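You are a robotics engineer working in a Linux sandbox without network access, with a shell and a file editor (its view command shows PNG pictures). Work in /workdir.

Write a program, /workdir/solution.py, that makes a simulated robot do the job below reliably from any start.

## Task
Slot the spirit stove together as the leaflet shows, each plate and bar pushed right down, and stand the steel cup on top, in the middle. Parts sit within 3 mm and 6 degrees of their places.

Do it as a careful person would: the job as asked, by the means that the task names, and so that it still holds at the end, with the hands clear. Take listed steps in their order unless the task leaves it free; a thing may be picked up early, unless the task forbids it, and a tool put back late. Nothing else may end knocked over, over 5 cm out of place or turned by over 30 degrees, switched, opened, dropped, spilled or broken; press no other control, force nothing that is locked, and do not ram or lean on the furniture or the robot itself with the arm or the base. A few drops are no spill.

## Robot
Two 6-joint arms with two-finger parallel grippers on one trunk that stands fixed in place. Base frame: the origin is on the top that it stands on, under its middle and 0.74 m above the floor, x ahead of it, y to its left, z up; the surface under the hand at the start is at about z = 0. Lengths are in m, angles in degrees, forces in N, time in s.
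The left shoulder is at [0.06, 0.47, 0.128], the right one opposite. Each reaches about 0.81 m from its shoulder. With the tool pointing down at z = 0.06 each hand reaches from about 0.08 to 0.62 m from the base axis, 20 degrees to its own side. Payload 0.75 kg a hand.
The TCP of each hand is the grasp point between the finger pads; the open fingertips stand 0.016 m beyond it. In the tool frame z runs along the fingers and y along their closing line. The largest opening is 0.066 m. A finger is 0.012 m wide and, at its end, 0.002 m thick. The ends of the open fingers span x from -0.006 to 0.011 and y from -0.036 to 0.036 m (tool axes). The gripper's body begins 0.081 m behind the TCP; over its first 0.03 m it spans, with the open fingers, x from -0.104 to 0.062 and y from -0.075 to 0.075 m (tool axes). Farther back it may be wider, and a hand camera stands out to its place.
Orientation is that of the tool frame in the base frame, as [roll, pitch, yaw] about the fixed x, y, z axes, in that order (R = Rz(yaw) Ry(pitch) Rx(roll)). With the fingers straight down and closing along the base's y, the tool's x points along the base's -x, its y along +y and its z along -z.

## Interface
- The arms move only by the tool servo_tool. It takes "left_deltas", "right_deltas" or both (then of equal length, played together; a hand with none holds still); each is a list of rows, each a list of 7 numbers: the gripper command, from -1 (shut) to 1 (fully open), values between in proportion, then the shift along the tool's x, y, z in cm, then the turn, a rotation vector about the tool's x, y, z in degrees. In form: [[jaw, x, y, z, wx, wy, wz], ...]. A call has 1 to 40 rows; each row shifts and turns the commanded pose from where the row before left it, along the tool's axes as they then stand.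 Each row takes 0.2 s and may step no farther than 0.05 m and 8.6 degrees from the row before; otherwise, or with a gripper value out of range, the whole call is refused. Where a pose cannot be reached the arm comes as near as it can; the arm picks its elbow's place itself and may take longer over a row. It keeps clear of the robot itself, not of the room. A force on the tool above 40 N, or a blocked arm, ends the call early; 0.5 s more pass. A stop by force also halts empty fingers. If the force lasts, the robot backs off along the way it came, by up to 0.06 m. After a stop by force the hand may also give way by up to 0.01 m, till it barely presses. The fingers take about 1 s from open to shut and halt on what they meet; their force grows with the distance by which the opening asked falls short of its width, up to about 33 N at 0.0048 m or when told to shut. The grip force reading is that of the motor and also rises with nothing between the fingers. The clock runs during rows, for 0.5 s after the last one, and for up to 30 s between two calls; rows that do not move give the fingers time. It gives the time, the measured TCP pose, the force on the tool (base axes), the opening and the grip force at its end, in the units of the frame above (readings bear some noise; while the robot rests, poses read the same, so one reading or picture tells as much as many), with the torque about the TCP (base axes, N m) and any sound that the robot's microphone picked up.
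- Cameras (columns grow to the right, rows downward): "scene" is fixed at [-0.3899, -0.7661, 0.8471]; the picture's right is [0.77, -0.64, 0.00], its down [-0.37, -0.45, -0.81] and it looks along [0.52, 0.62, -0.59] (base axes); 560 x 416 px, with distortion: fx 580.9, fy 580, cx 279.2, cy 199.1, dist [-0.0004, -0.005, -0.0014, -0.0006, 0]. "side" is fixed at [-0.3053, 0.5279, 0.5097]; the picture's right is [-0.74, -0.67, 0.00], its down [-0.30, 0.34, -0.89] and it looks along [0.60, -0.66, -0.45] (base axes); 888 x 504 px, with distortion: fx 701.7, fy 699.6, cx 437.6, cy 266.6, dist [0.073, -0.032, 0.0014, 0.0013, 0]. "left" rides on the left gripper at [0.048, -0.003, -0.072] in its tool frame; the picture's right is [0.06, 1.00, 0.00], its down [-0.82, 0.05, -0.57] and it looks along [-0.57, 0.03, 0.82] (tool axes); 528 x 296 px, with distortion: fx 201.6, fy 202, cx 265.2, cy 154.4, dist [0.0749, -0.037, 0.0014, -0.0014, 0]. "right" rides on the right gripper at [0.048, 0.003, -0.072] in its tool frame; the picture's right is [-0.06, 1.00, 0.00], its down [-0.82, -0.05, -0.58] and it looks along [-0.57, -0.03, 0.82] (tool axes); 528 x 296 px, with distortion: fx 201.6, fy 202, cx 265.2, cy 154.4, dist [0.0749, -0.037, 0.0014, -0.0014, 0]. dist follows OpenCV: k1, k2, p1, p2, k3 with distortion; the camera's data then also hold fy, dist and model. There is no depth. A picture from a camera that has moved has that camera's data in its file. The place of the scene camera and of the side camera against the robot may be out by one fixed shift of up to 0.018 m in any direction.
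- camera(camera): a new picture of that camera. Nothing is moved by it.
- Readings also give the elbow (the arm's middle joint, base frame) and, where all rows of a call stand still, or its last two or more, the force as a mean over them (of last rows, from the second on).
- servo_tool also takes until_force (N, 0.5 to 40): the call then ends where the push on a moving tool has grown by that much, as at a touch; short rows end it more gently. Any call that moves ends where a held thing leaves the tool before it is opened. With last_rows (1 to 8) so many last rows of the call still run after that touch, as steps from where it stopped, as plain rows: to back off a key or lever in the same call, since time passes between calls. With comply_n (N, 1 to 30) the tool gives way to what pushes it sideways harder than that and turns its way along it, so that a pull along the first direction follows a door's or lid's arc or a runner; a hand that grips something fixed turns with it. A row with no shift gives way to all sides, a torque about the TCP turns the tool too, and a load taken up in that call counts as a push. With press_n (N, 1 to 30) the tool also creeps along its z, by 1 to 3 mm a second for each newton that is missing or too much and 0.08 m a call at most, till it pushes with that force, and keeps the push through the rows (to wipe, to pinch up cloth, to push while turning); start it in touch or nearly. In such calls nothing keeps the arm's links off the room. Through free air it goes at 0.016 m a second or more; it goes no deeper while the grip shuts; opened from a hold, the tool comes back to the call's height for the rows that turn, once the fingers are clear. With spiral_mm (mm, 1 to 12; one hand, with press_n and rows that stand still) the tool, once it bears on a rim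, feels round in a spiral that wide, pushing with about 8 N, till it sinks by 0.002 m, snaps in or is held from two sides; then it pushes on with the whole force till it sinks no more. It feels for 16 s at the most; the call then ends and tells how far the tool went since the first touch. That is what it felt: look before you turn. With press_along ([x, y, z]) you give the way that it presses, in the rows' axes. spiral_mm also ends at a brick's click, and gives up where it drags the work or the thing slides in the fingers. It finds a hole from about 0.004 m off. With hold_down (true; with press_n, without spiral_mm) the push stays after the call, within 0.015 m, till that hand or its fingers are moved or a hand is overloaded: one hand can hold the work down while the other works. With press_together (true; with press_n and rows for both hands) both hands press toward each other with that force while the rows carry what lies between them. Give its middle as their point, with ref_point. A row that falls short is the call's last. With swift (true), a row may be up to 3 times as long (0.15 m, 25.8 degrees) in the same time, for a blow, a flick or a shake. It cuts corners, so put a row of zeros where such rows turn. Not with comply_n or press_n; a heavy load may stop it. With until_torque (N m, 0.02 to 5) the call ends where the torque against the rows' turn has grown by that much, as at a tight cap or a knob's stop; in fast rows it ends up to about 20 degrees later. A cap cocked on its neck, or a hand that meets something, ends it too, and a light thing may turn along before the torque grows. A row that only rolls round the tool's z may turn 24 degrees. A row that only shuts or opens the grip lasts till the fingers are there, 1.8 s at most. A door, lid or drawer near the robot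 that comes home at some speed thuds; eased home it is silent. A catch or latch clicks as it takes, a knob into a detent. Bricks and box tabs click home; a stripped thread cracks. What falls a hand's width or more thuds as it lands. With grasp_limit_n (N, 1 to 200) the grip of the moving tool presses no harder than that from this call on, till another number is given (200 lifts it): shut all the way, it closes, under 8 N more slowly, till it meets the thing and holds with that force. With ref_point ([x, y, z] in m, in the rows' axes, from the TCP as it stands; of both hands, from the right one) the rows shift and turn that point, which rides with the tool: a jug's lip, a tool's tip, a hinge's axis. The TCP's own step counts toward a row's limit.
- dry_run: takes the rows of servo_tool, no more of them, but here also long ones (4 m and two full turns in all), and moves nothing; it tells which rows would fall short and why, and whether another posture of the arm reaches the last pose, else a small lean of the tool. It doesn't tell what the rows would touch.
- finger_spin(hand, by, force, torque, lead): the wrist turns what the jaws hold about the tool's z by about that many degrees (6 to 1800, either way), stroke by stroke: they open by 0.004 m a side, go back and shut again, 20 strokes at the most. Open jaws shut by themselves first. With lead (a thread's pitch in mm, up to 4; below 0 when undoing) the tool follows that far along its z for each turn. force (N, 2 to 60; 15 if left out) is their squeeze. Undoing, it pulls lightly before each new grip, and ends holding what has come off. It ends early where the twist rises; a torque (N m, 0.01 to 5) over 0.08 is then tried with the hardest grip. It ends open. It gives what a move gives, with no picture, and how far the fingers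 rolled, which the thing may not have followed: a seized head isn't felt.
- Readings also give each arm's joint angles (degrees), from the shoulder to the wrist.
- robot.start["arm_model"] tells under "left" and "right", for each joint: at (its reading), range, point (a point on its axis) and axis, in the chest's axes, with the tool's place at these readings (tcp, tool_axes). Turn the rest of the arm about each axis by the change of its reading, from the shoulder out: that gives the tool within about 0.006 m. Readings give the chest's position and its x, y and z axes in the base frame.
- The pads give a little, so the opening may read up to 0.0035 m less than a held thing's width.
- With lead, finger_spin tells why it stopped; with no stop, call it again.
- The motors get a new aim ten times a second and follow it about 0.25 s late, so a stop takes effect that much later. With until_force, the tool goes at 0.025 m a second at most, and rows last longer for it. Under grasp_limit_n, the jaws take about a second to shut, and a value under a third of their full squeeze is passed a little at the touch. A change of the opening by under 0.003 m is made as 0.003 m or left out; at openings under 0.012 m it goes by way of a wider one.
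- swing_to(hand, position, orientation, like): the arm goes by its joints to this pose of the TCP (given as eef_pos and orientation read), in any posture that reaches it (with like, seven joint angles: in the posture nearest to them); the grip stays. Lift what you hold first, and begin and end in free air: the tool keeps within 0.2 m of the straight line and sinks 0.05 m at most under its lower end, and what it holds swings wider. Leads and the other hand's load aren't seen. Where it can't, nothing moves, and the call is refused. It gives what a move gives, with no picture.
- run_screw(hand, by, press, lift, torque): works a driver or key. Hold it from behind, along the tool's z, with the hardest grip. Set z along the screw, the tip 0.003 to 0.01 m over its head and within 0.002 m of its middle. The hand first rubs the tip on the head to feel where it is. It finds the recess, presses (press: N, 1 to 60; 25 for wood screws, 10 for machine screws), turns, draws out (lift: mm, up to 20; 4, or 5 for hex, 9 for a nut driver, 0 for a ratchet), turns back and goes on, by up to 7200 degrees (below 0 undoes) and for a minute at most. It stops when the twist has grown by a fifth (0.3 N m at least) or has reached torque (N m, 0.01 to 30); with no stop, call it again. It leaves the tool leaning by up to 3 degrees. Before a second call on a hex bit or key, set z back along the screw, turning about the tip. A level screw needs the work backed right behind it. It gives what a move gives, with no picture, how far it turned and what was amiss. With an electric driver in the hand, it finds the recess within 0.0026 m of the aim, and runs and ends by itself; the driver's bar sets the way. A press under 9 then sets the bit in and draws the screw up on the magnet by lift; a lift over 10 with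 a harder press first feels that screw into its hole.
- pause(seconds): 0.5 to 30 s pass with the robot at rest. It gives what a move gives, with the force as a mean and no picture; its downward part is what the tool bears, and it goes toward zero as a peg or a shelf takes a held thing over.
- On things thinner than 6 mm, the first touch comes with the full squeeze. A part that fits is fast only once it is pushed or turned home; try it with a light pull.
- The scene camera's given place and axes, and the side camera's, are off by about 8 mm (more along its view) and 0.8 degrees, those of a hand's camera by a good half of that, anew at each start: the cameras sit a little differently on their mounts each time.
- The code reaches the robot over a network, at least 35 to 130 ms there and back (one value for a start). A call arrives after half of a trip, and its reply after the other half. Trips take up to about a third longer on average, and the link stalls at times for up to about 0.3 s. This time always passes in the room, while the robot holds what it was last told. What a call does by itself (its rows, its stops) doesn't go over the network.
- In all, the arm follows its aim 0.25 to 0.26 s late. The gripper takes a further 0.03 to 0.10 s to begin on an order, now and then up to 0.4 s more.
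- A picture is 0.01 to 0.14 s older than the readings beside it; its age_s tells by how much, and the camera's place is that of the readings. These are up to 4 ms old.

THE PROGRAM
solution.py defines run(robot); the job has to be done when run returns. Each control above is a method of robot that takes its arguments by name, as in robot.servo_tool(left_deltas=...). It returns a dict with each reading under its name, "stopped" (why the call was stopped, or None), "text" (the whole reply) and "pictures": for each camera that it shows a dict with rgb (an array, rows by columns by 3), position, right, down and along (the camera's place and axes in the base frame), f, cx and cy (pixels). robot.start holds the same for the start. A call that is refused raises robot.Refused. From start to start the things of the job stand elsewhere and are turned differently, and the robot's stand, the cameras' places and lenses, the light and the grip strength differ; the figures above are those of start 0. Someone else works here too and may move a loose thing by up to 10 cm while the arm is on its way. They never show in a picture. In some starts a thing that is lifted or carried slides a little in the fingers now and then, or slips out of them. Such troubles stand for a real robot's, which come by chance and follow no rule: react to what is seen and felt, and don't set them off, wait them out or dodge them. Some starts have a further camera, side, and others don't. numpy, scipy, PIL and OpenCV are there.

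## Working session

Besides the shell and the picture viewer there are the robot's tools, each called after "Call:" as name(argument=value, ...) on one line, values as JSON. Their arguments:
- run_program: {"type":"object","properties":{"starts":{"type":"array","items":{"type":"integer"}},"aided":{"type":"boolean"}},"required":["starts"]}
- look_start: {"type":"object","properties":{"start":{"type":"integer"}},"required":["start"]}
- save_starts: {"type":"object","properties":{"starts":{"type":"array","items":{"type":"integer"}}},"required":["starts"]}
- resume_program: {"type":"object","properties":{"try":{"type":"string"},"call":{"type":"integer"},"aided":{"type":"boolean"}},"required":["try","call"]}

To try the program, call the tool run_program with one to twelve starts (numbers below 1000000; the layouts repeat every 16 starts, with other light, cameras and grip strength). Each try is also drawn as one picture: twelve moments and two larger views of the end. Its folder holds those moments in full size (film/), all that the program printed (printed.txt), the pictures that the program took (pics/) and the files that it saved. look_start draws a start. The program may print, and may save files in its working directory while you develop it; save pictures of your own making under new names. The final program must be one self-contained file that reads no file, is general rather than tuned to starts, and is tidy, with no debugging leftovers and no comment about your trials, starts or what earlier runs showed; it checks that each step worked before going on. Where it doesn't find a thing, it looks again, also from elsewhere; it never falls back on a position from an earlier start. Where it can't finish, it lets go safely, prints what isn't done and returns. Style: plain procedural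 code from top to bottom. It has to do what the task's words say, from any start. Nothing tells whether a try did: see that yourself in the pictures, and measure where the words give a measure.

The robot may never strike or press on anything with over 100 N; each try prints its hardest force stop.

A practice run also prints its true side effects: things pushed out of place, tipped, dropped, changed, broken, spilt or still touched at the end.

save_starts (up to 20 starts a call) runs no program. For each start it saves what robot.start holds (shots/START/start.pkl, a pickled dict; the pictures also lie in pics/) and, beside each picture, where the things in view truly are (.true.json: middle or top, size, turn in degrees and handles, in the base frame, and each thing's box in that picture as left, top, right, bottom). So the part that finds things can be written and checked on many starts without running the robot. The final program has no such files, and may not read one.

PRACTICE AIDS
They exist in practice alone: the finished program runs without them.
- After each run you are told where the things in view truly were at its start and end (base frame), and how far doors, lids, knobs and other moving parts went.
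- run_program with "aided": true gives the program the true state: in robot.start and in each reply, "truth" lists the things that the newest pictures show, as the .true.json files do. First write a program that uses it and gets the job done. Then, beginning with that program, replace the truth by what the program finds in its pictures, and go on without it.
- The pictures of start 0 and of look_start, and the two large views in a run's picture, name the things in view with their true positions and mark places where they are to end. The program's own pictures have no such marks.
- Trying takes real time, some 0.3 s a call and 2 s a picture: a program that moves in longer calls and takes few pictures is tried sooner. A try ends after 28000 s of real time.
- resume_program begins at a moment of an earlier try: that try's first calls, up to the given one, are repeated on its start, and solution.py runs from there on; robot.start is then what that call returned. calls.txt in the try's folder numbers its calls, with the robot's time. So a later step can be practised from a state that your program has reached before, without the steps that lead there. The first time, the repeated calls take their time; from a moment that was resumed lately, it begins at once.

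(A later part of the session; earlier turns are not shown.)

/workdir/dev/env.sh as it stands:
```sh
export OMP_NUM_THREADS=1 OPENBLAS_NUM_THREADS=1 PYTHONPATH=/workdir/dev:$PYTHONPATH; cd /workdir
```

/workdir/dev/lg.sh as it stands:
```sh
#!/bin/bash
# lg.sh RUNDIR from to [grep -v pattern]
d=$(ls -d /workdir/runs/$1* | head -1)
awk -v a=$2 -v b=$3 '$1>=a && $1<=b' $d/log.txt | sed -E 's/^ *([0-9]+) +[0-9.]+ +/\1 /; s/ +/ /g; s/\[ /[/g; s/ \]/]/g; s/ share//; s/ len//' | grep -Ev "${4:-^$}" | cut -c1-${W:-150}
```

```bash
. /workdir/dev/env.sh; W=170 dev/lg.sh 025_start111 269 346 'nudge (right|left) .* w 2[0-9]|TRUE (stove leaf|plate rest|pen|d cell|gree|yell)'
```

```text
269 fit left/pan 0.60 1296 tw [-0.3 0.3 0.1 -0.9 -1. 0.9] chi 6
269 fit left/first rack 0.51 1752 tw [0.3 0. -0.3 0.6 -0.7 0.8] chi 6
269 search 4 0.79 first side plate on None mid [309.2 305.2 13.2] tilt 106 yaw 14
269 fit left/first side plate 0.65 1071 tw [1.2 0.1 0.4 -0. 0.3 -0.3] chi 0
269 fit left/first side plate 0.67 942 tw [-0.1 0.2 -0.1 0.3 0.4 0.6] chi 4
269 fit left/first side plate 0.69 652 tw [-0. 0.1 -0.2 0. -0.2 0.] chi 0
269 fit left/first side plate 0.65 488 tw [0.4 -0.2 -0.1 -0.8 -0.2 -0.2] chi 6
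269 FOUND first side plate on None mid [309. 305.1 13.5] tilt 107 yaw 14
269 plan first side plate cost 15.5 left [58.5 -1.5 50.] z[-0. -1. -0.2] span 13 skew 0 > right [-35. 0. 59.1] z[0.5 -0. -0.8] span 3 skew 0 > left [35. 0. 57.8] z[-0.2 0
269 > take left first side plate
270 travel left q [-40.6 24.1 88.3 17. 92.5 31.1] at [379.5 265.7 84.5] err [-2.3 -0.1 -1.6]
272 fit left/first side plate 0.66 1084 tw [-0.1 -0.3 0.7 0.7 -1. -0.4] chi 6
273 steer left z 45.6 err [1.3 -0.9 1.7] rot [-0.2 -0.1 -0.3] Fz 4.9 w 17.0
275 fit left/first side plate 0.67 1146 tw [0. -0.1 0.6 0.4 -0.4 -0.3] chi 7
276 nudge left [-2.7 5. -9.6] got [-2.8 4.9 -9.1] rot [-0.1 -0.1 0.] z 37.4 Fz 6.0 w 17.0
277 nudge left [-1. 3.7 -7.5] got [0.4 3.7 -8.2] rot [0.6 -0.1 0.4] z 29.3 Fz 6.1 w 17.0
278 nudge left [-1.7 3.4 -6.3] got [-1. 2.9 -5.3] rot [-0.1 -0.3 -0.1] z 23.9 Fz 6.7 w 17.0
279 nudge left [-1.3 2. -4.3] got [0.1 0.2 -0.7] rot [-0.2 -0.1 -0.1] z 23.3 Fz 17.6 w 17.3
280 nudge left [-1.2 1.2 -3.6] got [-0.1 -0. 0.] rot [-0.2 -0.3 -0.2] z 23.3 Fz 21.1 w 17.1
280 SETBACK the left fingers met something
280 > recover
281 > lift_clear left
282 steer left z 28.3 err [0. 0.1 -4.8] rot [-0.1 0. -0.2] Fz 0.7 w 17.0
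283 TRUE side plate [304. 309. 13.] P [-64.8 -139.6] yaw 15.0 tilt 107 [0. 26.]
283 TRUE long pot bar [293. 347. 25.] P [-51.8 -177.] yaw 14.0 tilt 2 [12. 38.]
283 steer left z 48.3 err [-6.2 5.2 -9.2] rot [1. 1.6 0.6] Fz -9.0 w 17.0
283 > lift_clear right
283 plan first side plate cost 16.2 left [58.5 -1.5 62.] z[0. -1. 0.] span 13 skew 0 > right [-35. 0. 59.1] z[0.5 -0. -0.8] span 3 skew 0 > left [35. 0. 57.8] z[-0.2 0. -
283 > take left first side plate
284 travel left q [-38.1 17.4 95.4 12.7 82.5 33.5] at [380.4 269.2 89.4] err [0. 0.8 0.1]
286 fit left/first side plate 0.59 1110 tw [0.2 0.3 -0.1 -0.6 -0. -0.6] chi 6
287 steer left z 41.5 err [3.3 -3.3 5.4] rot [-0.6 -0.8 -0.3] Fz 6.2 w 17.4
289 fit left/first side plate 0.65 1338 tw [-0.1 0.3 0.3 -0.1 -0.3 -0.7] chi 9
290 steer left z 32.1 err [0.2 -0.1 0.7] rot [-0.1 -0.3 -0.1] Fz 7.1 w 17.4
291 nudge left [-0.9 2.4 -8.4] got [-1.4 2.8 -7.6] rot [-0. 0.1 0.1] z 25.2 Fz 6.6 w 17.4
292 TRUE long pot bar [293. 347. 25.] P [-51.8 -177.] yaw 14.0 tilt 1 [12. 38.]
292 nudge left [-0.2 1.4 -6.] got [-0.4 0.8 -4.3] rot [0.4 0.2 0.2] z 21.0 Fz 11.2 w 17.6
293 nudge left [0.2 0.6 -3.2] got [0.7 0.7 -3.8] rot [-0.1 0. -0.] z 17.2 Fz 6.0 w 17.4
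293 > feel_down left
294 nudge left [-0.1 0.5 -1.6] got [0.6 0.5 -1.2] rot [0. -0.1 -0.] z 16.0 Fz 12.6 w 17.4
295 TRUE long pot bar [293. 347. 25.] P [-51.8 -177.] yaw 14.0 tilt 0 [12. 38.]
295 jaws left 0 -> 12.2
296 TRUE side plate [304. 311. 14.] P [-64.7 -141.6] yaw 15.0 tilt 108 [0. 27.]
296 TRUE long pot bar [293. 348. 25.] P [-51.8 -178.] yaw 14.0 tilt 6 [12. 38.]
296 steer left z 20.9 err [-0.1 1.6 -4.6] rot [0.2 0.3 -0.1] Fz -8.6 w 12.2
297 TRUE side plate [302. 310. 25.] P [-62.7 -140.5] yaw 15.0 tilt 107 [11. 38.]
297 TRUE long pot bar [293. 348. 25.] P [-51.8 -178.] yaw 14.0 tilt 3 [12. 38.]
297 steer left z 30.9 err [-1.7 1.6 -3.9] rot [-0.1 0.5 0.5] Fz -10.5 w 12.2
298 TRUE side plate [305. 309. 63.] P [-65.8 -139.6] yaw 15.0 tilt 107 [50. 76.]
298 steer left z 65.9 err [1.2 -0.1 0.2] rot [-0. -0. 0.1] Fz -10.2 w 12.2
298 plan first side plate cost 11.1 left [58.5 -3.4 62.3] z[-0. -1. -0.] span 13 skew 0 > right [-35. 0. 59.1] z[0.5 -0. -0.8] span 3 skew 0 > left [35. 0. 57.8] z[-0.2 0
298 > pass_over left first side plate
299 TRUE side plate [306. 308. 65.] P [-66.8 -138.7] yaw 15.0 tilt 107 [52. 78.]
300 TRUE side plate [192. -78. 184.] P [26.8 252.7] yaw -23.0 tilt 38 [136. 232.]
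300 travel left q [-57.2 38.9 52.9 -52.9 73.1 57.5] at [252. -111.9 205.5] err [-4. 0.9 -1.4]
300 > go_and_watch first side plate 25
301 TRUE side plate [193. -79. 182.] P [25.8 253.7] yaw -23.0 tilt 38 [134. 231.]
303 fit right/first side plate 0.71 794 tw [-0.8 0.1 0.8 4.7 -5.1 -3.1] chi 7
303 > go_and_watch first side plate 45
306 fit right/first side plate 0.66 628 tw [-0. -0. -0.1 0.5 -0.1 0.5] chi 1
307 TRUE side plate [194. -79. 181.] P [24.8 253.6] yaw -23.0 tilt 38 [133. 230.]
307 travel right q [96.8 -10.6 99. -31.5 76.9 -40.2] at [123.3 -106.8 279.4] err [1.4 -0.8 0.3]
309 steer right z 245.1 err [-0.1 0.6 1.5] rot [-0. 0.1 -0.1] Fz 5.8 w 25.9
312 TRUE side plate [194. -79. 180.] P [24.8 253.6] yaw -23.0 tilt 38 [132. 229.]
312 jaws right 0 -> 2.1
313 jaws left 17 -> 17.1
314 steer left z 206.1 err [-0.8 -0.8 -6.6] rot [0.8 0.7 -0.3] Fz 1.7 w 17.1
315 TRUE side plate [194. -79. 179.] P [24.8 253.6] yaw -23.0 tilt 38 [131. 228.]
315 steer left z 214.6 err [-1.5 0.2 0.2] rot [0.1 0.1 -0.3] Fz 3.0 w 17.1
316 steer left z 231.6 err [0.4 0.3 -1.4] rot [0. 0.2 -0.1] Fz 1.1 w 17.1
316 plan first side plate cost 5.3 right [-35.5 0. 58.6] z[0.5 -0. -0.8] span 3 skew 0 > left [35. 0. 57.8] z[-0.2 0. -1.] span 3 skew 0
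316 > pass_over right first side plate
317 TRUE side plate [194. -80. 178.] P [24.7 254.6] yaw -24.0 tilt 38 [130. 227.]
318 TRUE side plate [197. 82. 143.] P [30.2 92.7] yaw 14.0 tilt 0 [105. 181.]
318 travel right q [90.8 32.3 58. -29.9 82.8 -100.7] at [156.6 68.9 178.3] err [2.2 1.1 1.7]
318 > go_and_watch first side plate 25
319 TRUE side plate [196. 83. 143.] P [31.2 91.8] yaw 14.0 tilt 0 [105. 182.]
321 fit left/first side plate 0.66 916 tw [-0.6 0.7 -0.6 -2.2 -1.7 -1.5] chi 3
321 > go_and_watch first side plate 45
324 fit left/first side plate 0.62 622 tw [-0.2 0.5 0. -1.6 0.8 -0.2] chi 4
325 TRUE side plate [196. 83. 142.] P [31.2 91.8] yaw 15.0 tilt 1 [104. 180.]
325 travel left q [-57. 14.6 68.2 -10.5 101.7 -74.3] at [255.6 98.1 247.5] err [-0.3 1.3 0.8]
330 TRUE side plate [196. 83. 141.] P [31.2 91.8] yaw 14.0 tilt 1 [103. 180.]
330 jaws left 0 -> 2.2
331 TRUE side plate [196. 82. 141.] P [31.2 92.8] yaw 14.0 tilt 0 [103. 180.]
331 jaws right 26 -> 26.1
332 steer right z 184.8 err [1.4 0.1 -6.3] rot [-0.6 -0. 0.2] Fz -6.8 w 26.1
333 TRUE side plate [196. 83. 141.] P [31.2 91.8] yaw 14.0 tilt 0 [103. 180.]
333 steer right z 197.6 err [-0.5 -0.7 1.3] rot [-0.1 0.1 -0.] Fz -7.5 w 26.1
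334 steer right z 223.1 err [0.1 0.1 2.5] rot [0.4 -0.3 0.1] Fz -7.3 w 26.1
334 plan first side plate cost 0.6 left [35.4 0. 57.] z[-0.2 0. -1.] span 3 skew 0
334 > set_down left first side plate pan
335 TRUE side plate [228. 113. 107.] P [0.9 60.1] yaw 177.0 tilt 1 [69. 146.]
335 travel left q [-76.1 3.7 103.1 13.9 71.7 101.5] at [189.8 112.3 142.2] err [-1.6 -0.8 0.6]
336 TRUE side plate [231. 113. 89.] P [-2.1 60.] yaw 178.0 tilt 0 [51. 127.]
336 steer left z 123.7 err [1.6 -0.9 0.5] rot [-0.2 0.1 0.2] Fz 6.2 w 2.1
336 > go_and_watch first side plate
337 TRUE side plate [231. 114. 88.] P [-2.1 59.] yaw 178.0 tilt 1 [50. 126.]
339 detect pan False 
339 SETBACK the pan is not where it was
339 > recover
340 TRUE side plate [231. 114. 87.] P [-2.1 59.] yaw 178.0 tilt 1 [49. 125.]
340 > lift_clear right
341 steer right z 264.4 err [0.1 -0.4 1.6] rot [0.4 -0. -0.] Fz -13.0 w 65.9
342 steer right z 274.4 err [0. 0.1 -7.9] rot [0.4 -0. -0.] Fz -11.7 w 65.9
342 SETBACK the right arm does not reach
342 > recover
343 TRUE side plate [231. 115. 87.] P [-2. 58.] yaw 178.0 tilt 1 [49. 125.]
343 > lift_clear right
344 steer right z 271.5 err [-0. 0. -5.1] rot [0. -0. 0.] Fz -5.2 w 65.9
345 TRUE side plate [231. 115. 86.] P [-2. 58.] yaw 178.0 tilt 1 [48. 124.]
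345 steer right z 281.5 err [-0. -0. -15.1] rot [-0. -0. 0.1] Fz -4.6 w 65.9
345 SETBACK the right arm does not reach
345 > recover
346 > lift_clear right
```

```bash
. /workdir/dev/env.sh; wc -l src/*.py; ls dev; ls
```

```text
  227 src/a_geometry.py
  188 src/b_belief.py
  431 src/c_vision.py
  292 src/d_motion.py
  174 src/e_plan.py
  462 src/f_job.py
 1774 total
arx.py
arx2.py
base0.py
base1.py
build.sh
cup.py
cupv.py
cupw.py
cupx.py
cupy.py
drop.py
drops.py
e1.py
e2.py
e3.py
e4.py
e5.py
e6.py
ed.py
env.sh
epl.py
eps
f1.py
f2.py
fit1.py
g1.py
g2.py
g3.py
geo.py
gfit.py
hook.py
ins.py
ins2.py
ins3.py
ins4.py
k1.py
k2.py
k3.py
k4.py
kin.py
lg.sh
m1.py
m2.py
mkeps.py
mont.py
ov.py
panviews.pkl
plans.py
r1.py
r2.py
r3.py
replay.py
rp.py
score.py
shapes.py
slide.py
snap.py
snap2.py
snap3.py
solution_015.py
src_016
src_021
src_024
srch.py
srch2.sh
t1.py
t10.py
t11.py
t12.py
t13.py
t14.py
t15.py
t16.py
t17.py
t18.py
t19.py
t2.py
t20.py
t3.py
t4.py
t5.py
t6.py
t7.py
t8.py
t9.py
x1.py
x2.py
dev
pics
runs
shots
solution.py
src
start0
v
```

```bash
. /workdir/dev/env.sh; cat src/a_*.py src/b_*.py
```

```text
"""Slots the spirit stove together and stands the cup on it.

The hand cameras find the things by colour and measure them by fitting edge models. A Kalman
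filter joins these measurements into the places of the things and the errors of the two arms.
One hand carries each part while the other watches it go in. Lengths are in mm, angles in
radians, and poses are 4 x 4 matrices.
"""
import heapq

import cv2
import numpy as np
from numpy.linalg import inv, norm
from scipy.spatial.transform import Rotation

DEG = np.pi / 180
HANDS = ('left', 'right')
OTHER = {'left': 'right', 'right': 'left'}
BASES = ('pan', 'first rack', 'second rack')
LOOSE = BASES + ('burner', 'flame ring', 'cup')
ARMS = {}
THINGS = {}
STATE = {}
DICE = np.random.default_rng(0)


# ---------------------------------------------------------------- poses

def pose(x=0, y=0, z=0, yaw=0, pitch=0):
    c, s, cp, sp = np.cos(yaw), np.sin(yaw), np.cos(pitch), np.sin(pitch)
    return np.array([[c * cp, -s, c * sp, x], [s * cp, c, s * sp, y], [-sp, 0, cp, z], [0, 0, 0, 1]])


def displaced(twist):
    """The pose for a rotation vector followed by a shift, six numbers in all."""
    T = pose(*twist[3:])
    T[:3, :3] = Rotation.from_rotvec(twist[:3]).as_matrix()
    return T


def rolled(degrees):
    return displaced([degrees * DEG, 0, 0, 0, 0, 0])


def raised(T, height):
    return pose(z=height) @ T


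def yaw_of(T):
    return np.arctan2(T[1, 0], T[0, 0])


def twist_of(T):
    return np.r_[Rotation.from_matrix(T[:3, :3]).as_rotvec(), T[:3, 3]]


def adjoint(T):
    """Turns a small twist in the frame T into one in the frame that T is given in."""
    A = np.zeros((6, 6))
    A[:3, :3] = A[3:, 3:] = T[:3, :3]
    A[3:, :3] = np.cross(T[:3, 3], T[:3, :3].T).T
    return A


def about(T, cov):
    """A covariance given in the frame T, as one in the frame that T is given in."""
    return adjoint(T) @ cov @ adjoint(T).T


def moved(T, points):
    return points @ T[:3, :3].T + T[:3, 3]


def spread(turn, shift):
    """Covariance of a twist from its deviations in degrees and mm."""
    return np.diag(np.r_[np.ones(3) * turn * DEG, np.ones(3) * shift] ** 2)


# ---------------------------------------------------------------- shapes

def grid(xs, ys, zs):
    return np.stack(np.meshgrid(xs, ys, zs), -1).reshape(-1, 3).astype(float)


def around(radius, z, count=40):
    a = np.arange(count) * 2 * np.pi / count
    return np.c_[radius * np.cos(a), radius * np.sin(a), np.full(count, z)]


def loop(points):
    return list(np.stack([points, np.roll(points, -1, 0)], 1))


def circles(*sizes):
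    return [edge for radius, z in sizes for edge in loop(around(radius, z))]


def rectangle(x, y):
    return [(-x, -y), (x, -y), (x, y), (-x, y)]


def prism(outline, axis, low, high):
    a, b = (np.insert(np.array(outline, float), axis, end, 1) for end in (low, high))
    return loop(a) + loop(b) + list(np.stack([a, b], 1))


def make_shape(size, edges, boxes=(), tubes=(), marks=(), turns=2, grey=None):
    """A model: half length, half width and height; edges; solid boxes and tubes (inner and outer radius,
    foot, top); colour marks (colour, weight, points); in how many turns it looks alike; its grey part."""
    return dict(size=np.array(size, float), edges=np.array(edges, float), tubes=tubes, marks=marks, turns=turns,
                boxes=np.sort(np.array(boxes, float).reshape(-1, 2, 3), 1), grey=grey)


def channels(places, half, foot, top):
    """Edges and boxes of the pairs of chamfered rails that a plate stands between."""
    edges, boxes = [], []
    for y in places:
        for s in (-1, 1):
            section = [(1.8, foot), (1.8, top - 2), (3.8, top), (6.9, top), (6.9, foot)]
            edges += prism([(y + s * a, z) for a, z in section], 0, -half, half)
            boxes += [[(-half, y + s * a, foot), (half, y + s * 6.9, z)] for a, z in section[1:3]]
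    return edges, boxes


def pan_shape():
    edges, boxes = channels((-60, 60), 30, 6, 22)
    top = make_shape((0, 0, 0), [], boxes + [[(-71.15, -81.65, 13.7), (71.15, 81.65, 14.3)]])
    edges += prism(rectangle(71, 81.5), 2, 3.8, 14)
    edges += circles((32.8, 6), (32.8, 13), (30.8, 13), (28.7, 11), (28.7, 6))
    for inset, z in ((3, 14), (5, 12), (5, 6)):
        edges += loop(np.insert(rectangle(71 - inset, 81.5 - inset), 2, z, 1))
        for s in (-1, 1):
            boxes += [[(s * 71, -81.5, 4), (s * (71 - inset), 81.5, z)], [(-71, s * 81.5, 4), (71, s * (81.5 - inset), z)]]
    boxes += [[(-71, -81.5, 3.8), (71, 81.5, 6)]]
    along = np.linspace(-1, 1, 5)
    inside = np.r_[grid(along * 65, (-76, 76), 10), grid((-65, 65), along * 76, 10), grid((-40, 40), (-40, 0, 40), 10)]
    outside = np.r_[grid(along * 65, (-90, 90), 10), grid((-80, 80), along * 76, 10)]
    return make_shape((71, 81.5, 16), edges, boxes, [(30.8, 32.8, 5, 13), (28.7, 32.8, 5, 11)],
                      [('dark', 1, inside), ('dark', -1, outside)], grey=top)


def rack_shape():
    edges, boxes = channels((-50, 0, 50), 54.8, 12, 21)
    return make_shape((55, 70, 21), edges + prism(rectangle(54.8, 69.8), 2, 0, 12), boxes + [[(-55, -70, 0), (55, 70, 12)]])


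def plate_shape(half, height, colour, top, bottom, holes=()):
    """A plate 3 mm thick with chamfered cuts (middle, half width, depth) in its top and bottom."""
    def side(cuts):
        points = [(-half, 0)]
        for x, w, d in cuts:
            points += [(x - w - 2, 0), (x - w, 2), (x - w, d), (x + w, d), (x + w, 2), (x + w + 2, 0)]
        return points + [(half, 0)]

    outline = side(bottom) + [(x, height - z) for x, z in side(top)[::-1]]
    edges = prism(outline, 1, -1.5, 1.5)
    edges += [e for x, z in holes for y in (-1.5, 1.5) for e in loop(around(4, y, 10)[:, [0, 2, 1]] + (x, 0, z))]
    xs = sorted({round(x, 2) for x, z in outline})
    boxes = []
        low, high = (np.interp((a + b) / 2, *zip(*side(cuts))) for cuts in (bottom, top))
        boxes.append([(max(a - 0.2, -half), -1.5, low), (min(b + 0.2, half), 1.5, height - high)])
    xs, zs = np.linspace(5 - half, half - 5, 8), (height - 2, height * 0.6)
    marks = [(colour, 1, grid(xs, 0, zs)), (colour, -0.4, grid((-half - 7, half + 7), 0, zs))]
    if colour == 'grey':
        marks = [(colour, 0.5, grid(xs, 0, height)), (colour, -0.25, grid(xs, (-9, 9), height))]
    if colour == 'dark':
        marks.append((colour, -0.5, grid(xs, (-15, 15), height / 2)))
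    return make_shape((half, 1.5, height), edges, boxes, marks=marks)


def make_shapes():
    notch, cross = [(0, 2, 7)], [(0, 2, 13.7)]
    side = plate_shape(65, 76, 'green', [(-50, 2, 38.7), *notch, (50, 2, 38.7)], [],
                       [(x, z) for x in (-28, -14, 14, 28) for z in (32, 56)])
    return {
        'pan': pan_shape(), 'first rack': rack_shape(), 'second rack': rack_shape(),
        'first side plate': side, 'second side plate': side,
        'vent plate': plate_shape(75, 76, 'grey', notch, [(-60, 2, 38.5), (60, 2, 38.5)],
                                  [(x, z) for x in range(-36, 37, 18) for z in (22, 40)]),
        'door plate': plate_shape(75, 76, 'grey', notch, [(-60, 2, 38.5), (0, 28, 42), (60, 2, 38.5)]),
        'long bar': plate_shape(72, 26, 'red', cross, [(-60, 2, 7), (60, 2, 7)]),
        'short bar': plate_shape(62, 26, 'dark', [], [(-50, 2, 7), *cross, (50, 2, 7)]),
        'burner': make_shape((28, 28, 38), circles((28, 0), (28, 27.8), (26, 30), (21, 30), (21, 37), (19.8, 38), (14, 38)),
                             tubes=[(0, 28, 0, 27.8), (0, 21, 30, 37), (0, 26, 27.8, 30), (0, 19.8, 37, 38)], turns=24,
                             marks=[('gold', 1, np.r_[around(22, 30, 10), around(10, 30, 4)]), ('gold', -1, around(42, 20, 12))]),
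        'flame ring': make_shape((25.5, 25.5, 16), circles((25.5, 0), (25.5, 16), (22, 16), (22, 0)),
                                 tubes=[(22, 25.5, 0, 16)], turns=24,
                                 marks=[('grey', 1.5, around(23.7, 16, 24)), ('grey', -0.8, around(15, 16, 10)),
                                        ('grey', -0.8, around(33, 16, 16))]),
        'cup': make_shape((32, 32, 70), circles((31, 1), (30.5, 70), (30.5, 3)),
                          tubes=[(30.5, 32, 3, 70), (0, 31, 1, 3)], turns=24,
                          marks=[('grey', 1, np.r_[around(28, 70, 16), around(12, 70, 4)]), ('grey', -1, around(38, 70, 16))]),
    }


def finger_edges(width):
    """The outline of the two fingertips that the hand's own camera sees, in the tool frame."""
    one = np.array([[(13.2, 9.7, -5.2), (9, 0.8, 15.6)], [(7, 0.03, 15.6), (-1, -0.1, 15.2)],
                    [(-1, -0.1, 15.2), (-10.4, 2.4, -11.2)]]) + (0, width / 2, 0)
    return np.r_[one, one * (1, -1, 1)]


def hand_shape(width):
    """Rough boxes round a gripper, for what it hides from the other hand's camera."""
    boxes = [[(-66, -78, -135), (64, 78, -78)], [(-106, -35, -150), (40, 35, -78)], [(-40, -40, -230), (40, 40, -130)]]
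    for s in (-1, 1):
        for half, thick, z in ((9, 7, 17), (13, 13, 4), (18, 24, -12), (25, 40, -30)):
            boxes.append([(3 - half, s * (width / 2 - 1), -80), (3 + half, s * (width / 2 + thick), z)])
    return make_shape((0, 0, 0), [], boxes)


def hidden(shape, points, eye):
    """Which of the points the solid hides from the eye, all in the solid's frame."""
    d = eye - points
    d = np.where(np.abs(d) < 1e-6, 1e-6, d)
    a = (shape['boxes'][None, :, 0] + 0.15 - points[:, None]) / d[:, None]
    b = (shape['boxes'][None, :, 1] - 0.15 - points[:, None]) / d[:, None]
    out = (np.maximum(np.minimum(a, b).max(2), 0) < np.minimum(np.maximum(a, b).min(2), 1)).any(1)
    for inner, outer, foot, top in shape['tubes']:
        a, b = (foot + 0.15 - points[:, 2]) / d[:, 2], (top - 0.15 - points[:, 2]) / d[:, 2]
        a, b = np.maximum(np.minimum(a, b), 0), np.minimum(np.maximum(a, b), 1)
        nearest = np.clip(-(points[:, :2] * d[:, :2]).sum(1) / (d[:, :2] ** 2).sum(1), a, b)
        at_a, at_b, least = (norm(points[:, :2] + t[:, None] * d[:, :2], axis=1) for t in (a, b, nearest))
        out |= (a < b) & (least < outer - 0.25) & (np.maximum(at_a, at_b) > inner + 0.15)
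    return out


# ---------------------------------------------------------------- arms and what is known of them

AXES = (2, 1, 1, 2, 1, 2)
LEAST = np.array([-150, -98, 24, -110, 14, -167]) * DEG
MOST = np.array([150, 65, 168, 110, 121, 167]) * DEG


def arm_frames(hand, q):
    """The frames of waist, shoulder, elbow, forearm, wrist and tool for the joint angles q."""
    arm = ARMS[hand]
    upper, fore, tool = arm['lengths']
    frames = [pose(*arm['shoulder'], yaw=q[0])]
    for link in (pose(pitch=q[1] + arm['lean']), pose(z=upper, pitch=q[2] - arm['lean']),
                 pose(z=fore, yaw=q[3]), pose(pitch=q[4]), pose(z=tool, yaw=q[5])):
        frames.append(frames[-1] @ link)
    return np.array(frames)


def arm_joints(hand, T):
    """Joint angles for a tool pose, elbow up; the arm comes out straight if it is too far."""
    arm = ARMS[hand]
    upper, fore, tool = arm['lengths']
    w = T[:3, 3] - tool * T[:3, 2] - arm['shoulder']
    bend = np.arccos(np.clip((w @ w - upper ** 2 - fore ** 2) / (2 * upper * fore), -1, 1))
    rise = np.arctan2(np.hypot(w[0], w[1]), w[2]) - np.arctan2(fore * np.sin(bend), upper + fore * np.cos(bend))
    waist = np.arctan2(w[1], w[0])
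    R = pose(yaw=waist, pitch=rise + bend)[:3, :3].T @ T[:3, :3]
    return np.array([waist, rise - arm['lean'], bend + arm['lean'], np.arctan2(R[1, 2], R[0, 2]),
                     np.arccos(np.clip(R[2, 2], -1, 1)), np.arctan2(R[2, 1], -R[2, 0])])


def joint_screws(hand, q):
    """The twist of each joint, and the torque (N m) that the arm's weight puts on it."""
    frames = arm_frames(hand, q)
    axes, at = frames[range(6), :3, AXES], frames[:, :3, 3]
    lumps = np.array([at[2], at[3], 0.55 * at[3] + 0.45 * at[5]])
    levers = np.array([(lumps[first:] - at[j]).sum(0) for j, first in enumerate((0, 0, 1, 2, 2, 2))])
    weight = 0.009 * (axes[:, 1] * levers[:, 0] - axes[:, 0] * levers[:, 1])
    return np.c_[axes, np.cross(at, axes)].T, weight


def joint_errors(hand, q):
    """How far the joints truly stand from their readings: a fixed offset and a sag."""
    error = ARMS[hand]['error']
    return error[:6] + error[6:] * joint_screws(hand, q)[1]


def readings_for(hand, T):
    """The joint readings at which the gripper truly has the pose T."""
    q = arm_joints(hand, T @ inv(THINGS[hand + ' gripper']['pose']))
    return q - joint_errors(hand, q)


def located(name, joints=None):
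    """A thing's pose, and how it changes with the filter's numbers. Things ride on one another."""
    if name is None:
        return np.eye(4), np.zeros((6, len(STATE['cov'])))
    if name in HANDS:
        q = (joints or STATE['joints'])[name]
        screws, weight = joint_screws(name, q)
        change = located(None)[1]
        change[:, ARMS[name]['slot']] = np.c_[screws, screws * weight]
        return arm_frames(name, q + joint_errors(name, q))[-1], change
    thing = THINGS[name]
    T, change = located(thing['on'], joints)
    T = T @ thing['pose']
    change[:, thing['slot']] = adjoint(T)
    return T, change


def where(name, joints=None):
    return located(name, joints)[0]


def middle_of(name):
    return moved(where(name), THINGS[name]['shape']['size'] * (0, 0, 0.5))


def holder_of(name):
    return next((hand for hand in HANDS if THINGS[name]['on'] == hand + ' gripper'), None)


def carried_by(name):
    return [other for other, thing in THINGS.items() if thing['on'] == name and thing['shape']]


def known(name):
    """Whether the thing, or what it rides on, has been found."""
    return name is None or name in HANDS or (THINGS[name]['pose'] is not None and known(THINGS[name]['on']))


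def assign(name, on, T, cov):
    """Notes that a thing has the pose T on another, and forgets what was known of it before."""
    thing = THINGS[name]
    thing.update(on=on, pose=T)
    STATE['cov'][thing['slot']] = STATE['cov'][:, thing['slot']] = 0
    loosen(name, cov)


def reframe(name, turn):
    """Describes a thing in another of the frames in which it looks alike."""
    thing, carry = THINGS[name], adjoint(inv(turn))
    thing['pose'] = thing['pose'] @ turn
    STATE['cov'][thing['slot']] = carry @ STATE['cov'][thing['slot']]
    STATE['cov'][:, thing['slot']] = STATE['cov'][:, thing['slot']] @ carry.T


def loosen(name, cov):
    slot = THINGS[name]['slot']
    STATE['cov'][slot, slot] += cov


def learn(change, pull, info):
    """Kalman update with a measurement of a twist, given in information form."""
    cov = STATE['cov']
    gain = cov @ change.T @ inv(np.eye(6) + info @ change @ cov @ change.T)
    cov = cov - gain @ info @ change @ cov
    STATE['cov'] = (cov + cov.T) / 2
    shift_belief(gain @ pull)


def shift_belief(step):
    for arm in ARMS.values():
        arm['error'] = arm['error'] + step[arm['slot']]
    for thing in THINGS.values():
        if thing['pose'] is not None:
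            thing['pose'] = thing['pose'] @ displaced(step[thing['slot']])


def age_belief(joints):
    """What the arm model leaves unexplained at a gripper fades as the posture changes."""
    for hand, arm in ARMS.items():
        gripper = THINGS[hand + ' gripper']
        keep = 0.95 * np.exp(-norm(joints[hand] - arm['posture']) / (40 * DEG))
        arm['posture'] = joints[hand]
        gripper['pose'] = displaced(twist_of(gripper['pose']) * keep)
        STATE['cov'][gripper['slot']] *= keep
        STATE['cov'][:, gripper['slot']] *= keep
        loosen(hand + ' gripper', spread(0.2, 0.45) * (1 - keep ** 2))


def read_pose(reply, hand):
    T = pose(*np.array(reply[hand + '_eef_pos']) * 1000)
    T[:3, :3] = Rotation.from_euler('xyz', reply[hand + '_orientation'], degrees=True).as_matrix()
    return T


def note(reply):
    """Keeps the readings of a reply."""
    STATE['joints'] = {hand: arm_joints(hand, read_pose(reply, hand)) for hand in HANDS}
    for hand, arm in ARMS.items():
        arm.update(width=reply[hand + '_width'] * 1000, push=reply[hand + '_force'][2])
    return reply


def set_up(robot):
    start = robot.start
    shapes = make_shapes()
    names = list(shapes) + [hand + part for hand in HANDS for part in (' gripper', ' camera')]
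    STATE.update(robot=robot, cov=np.zeros((24 + 6 * len(names),) * 2), missing=[], upset=False, setbacks=0,
                 handle=np.zeros(120), extent=np.array([445, 330, 300]))
    for i, name in enumerate(names):
        THINGS[name] = dict(shape=shapes.get(name), on=None, pose=None, sides=[], astray=False,
                            slot=slice(24 + 6 * i, 30 + 6 * i))
    for i, hand in enumerate(HANDS):
        model = start['arm_model'][hand]
        chain = np.array([model['point'][1], model['point'][3], model['point'][5], model['tcp']]) * 1000
        links = np.diff(chain, axis=0)
        outward = np.cross(model['axis'][1], (0, 0, 1))
        slot = slice(12 * i, 12 * i + 12)
        ARMS[hand] = dict(shoulder=chain[0] + np.array(start['chest position']) * 1000, lengths=norm(links, axis=1),
                          lean=np.arctan2(links[0] @ outward, links[0, 2]) - model['at'][1] * DEG, slot=slot,
                          error=np.zeros(12), way=np.zeros(6), lag=np.zeros(3), opening=66, posture=np.zeros(6))
        STATE['cov'][slot, slot] = np.diag((np.array([1, 1, 1, 2.2, 2.2, 2.2, 0, 0.2, 0.3, 1.5, 1.5, 0]) * DEG) ** 2)
        picture = start['pictures'][hand]
        u, _, v = np.linalg.svd(np.c_[picture['right'], picture['down'], picture['along']])
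        camera = pose(*np.array(picture['position']) * 1000)
        camera[:3, :3] = u @ v
        assign(hand + ' gripper', hand, np.eye(4), spread(0.2, 0.45))
        assign(hand + ' camera', hand + ' gripper', inv(read_pose(start, hand)) @ camera, spread(0.45, np.array([3, 3, 6])))
    for rack, parts in (('first rack', ('long bar', 'first side plate', 'vent plate')),
                        ('second rack', ('short bar', 'door plate', 'second side plate'))):
        for part, y in zip(parts, (-50, 0, 50)):
            THINGS[part]['home'] = rack, pose(0, y, 12)
            assign(part, rack, pose(0, y, 12), spread(np.array([0.4, 0.1, 0.15]), np.array([0.7, 0.2, 0.1])))
    note(start)
```

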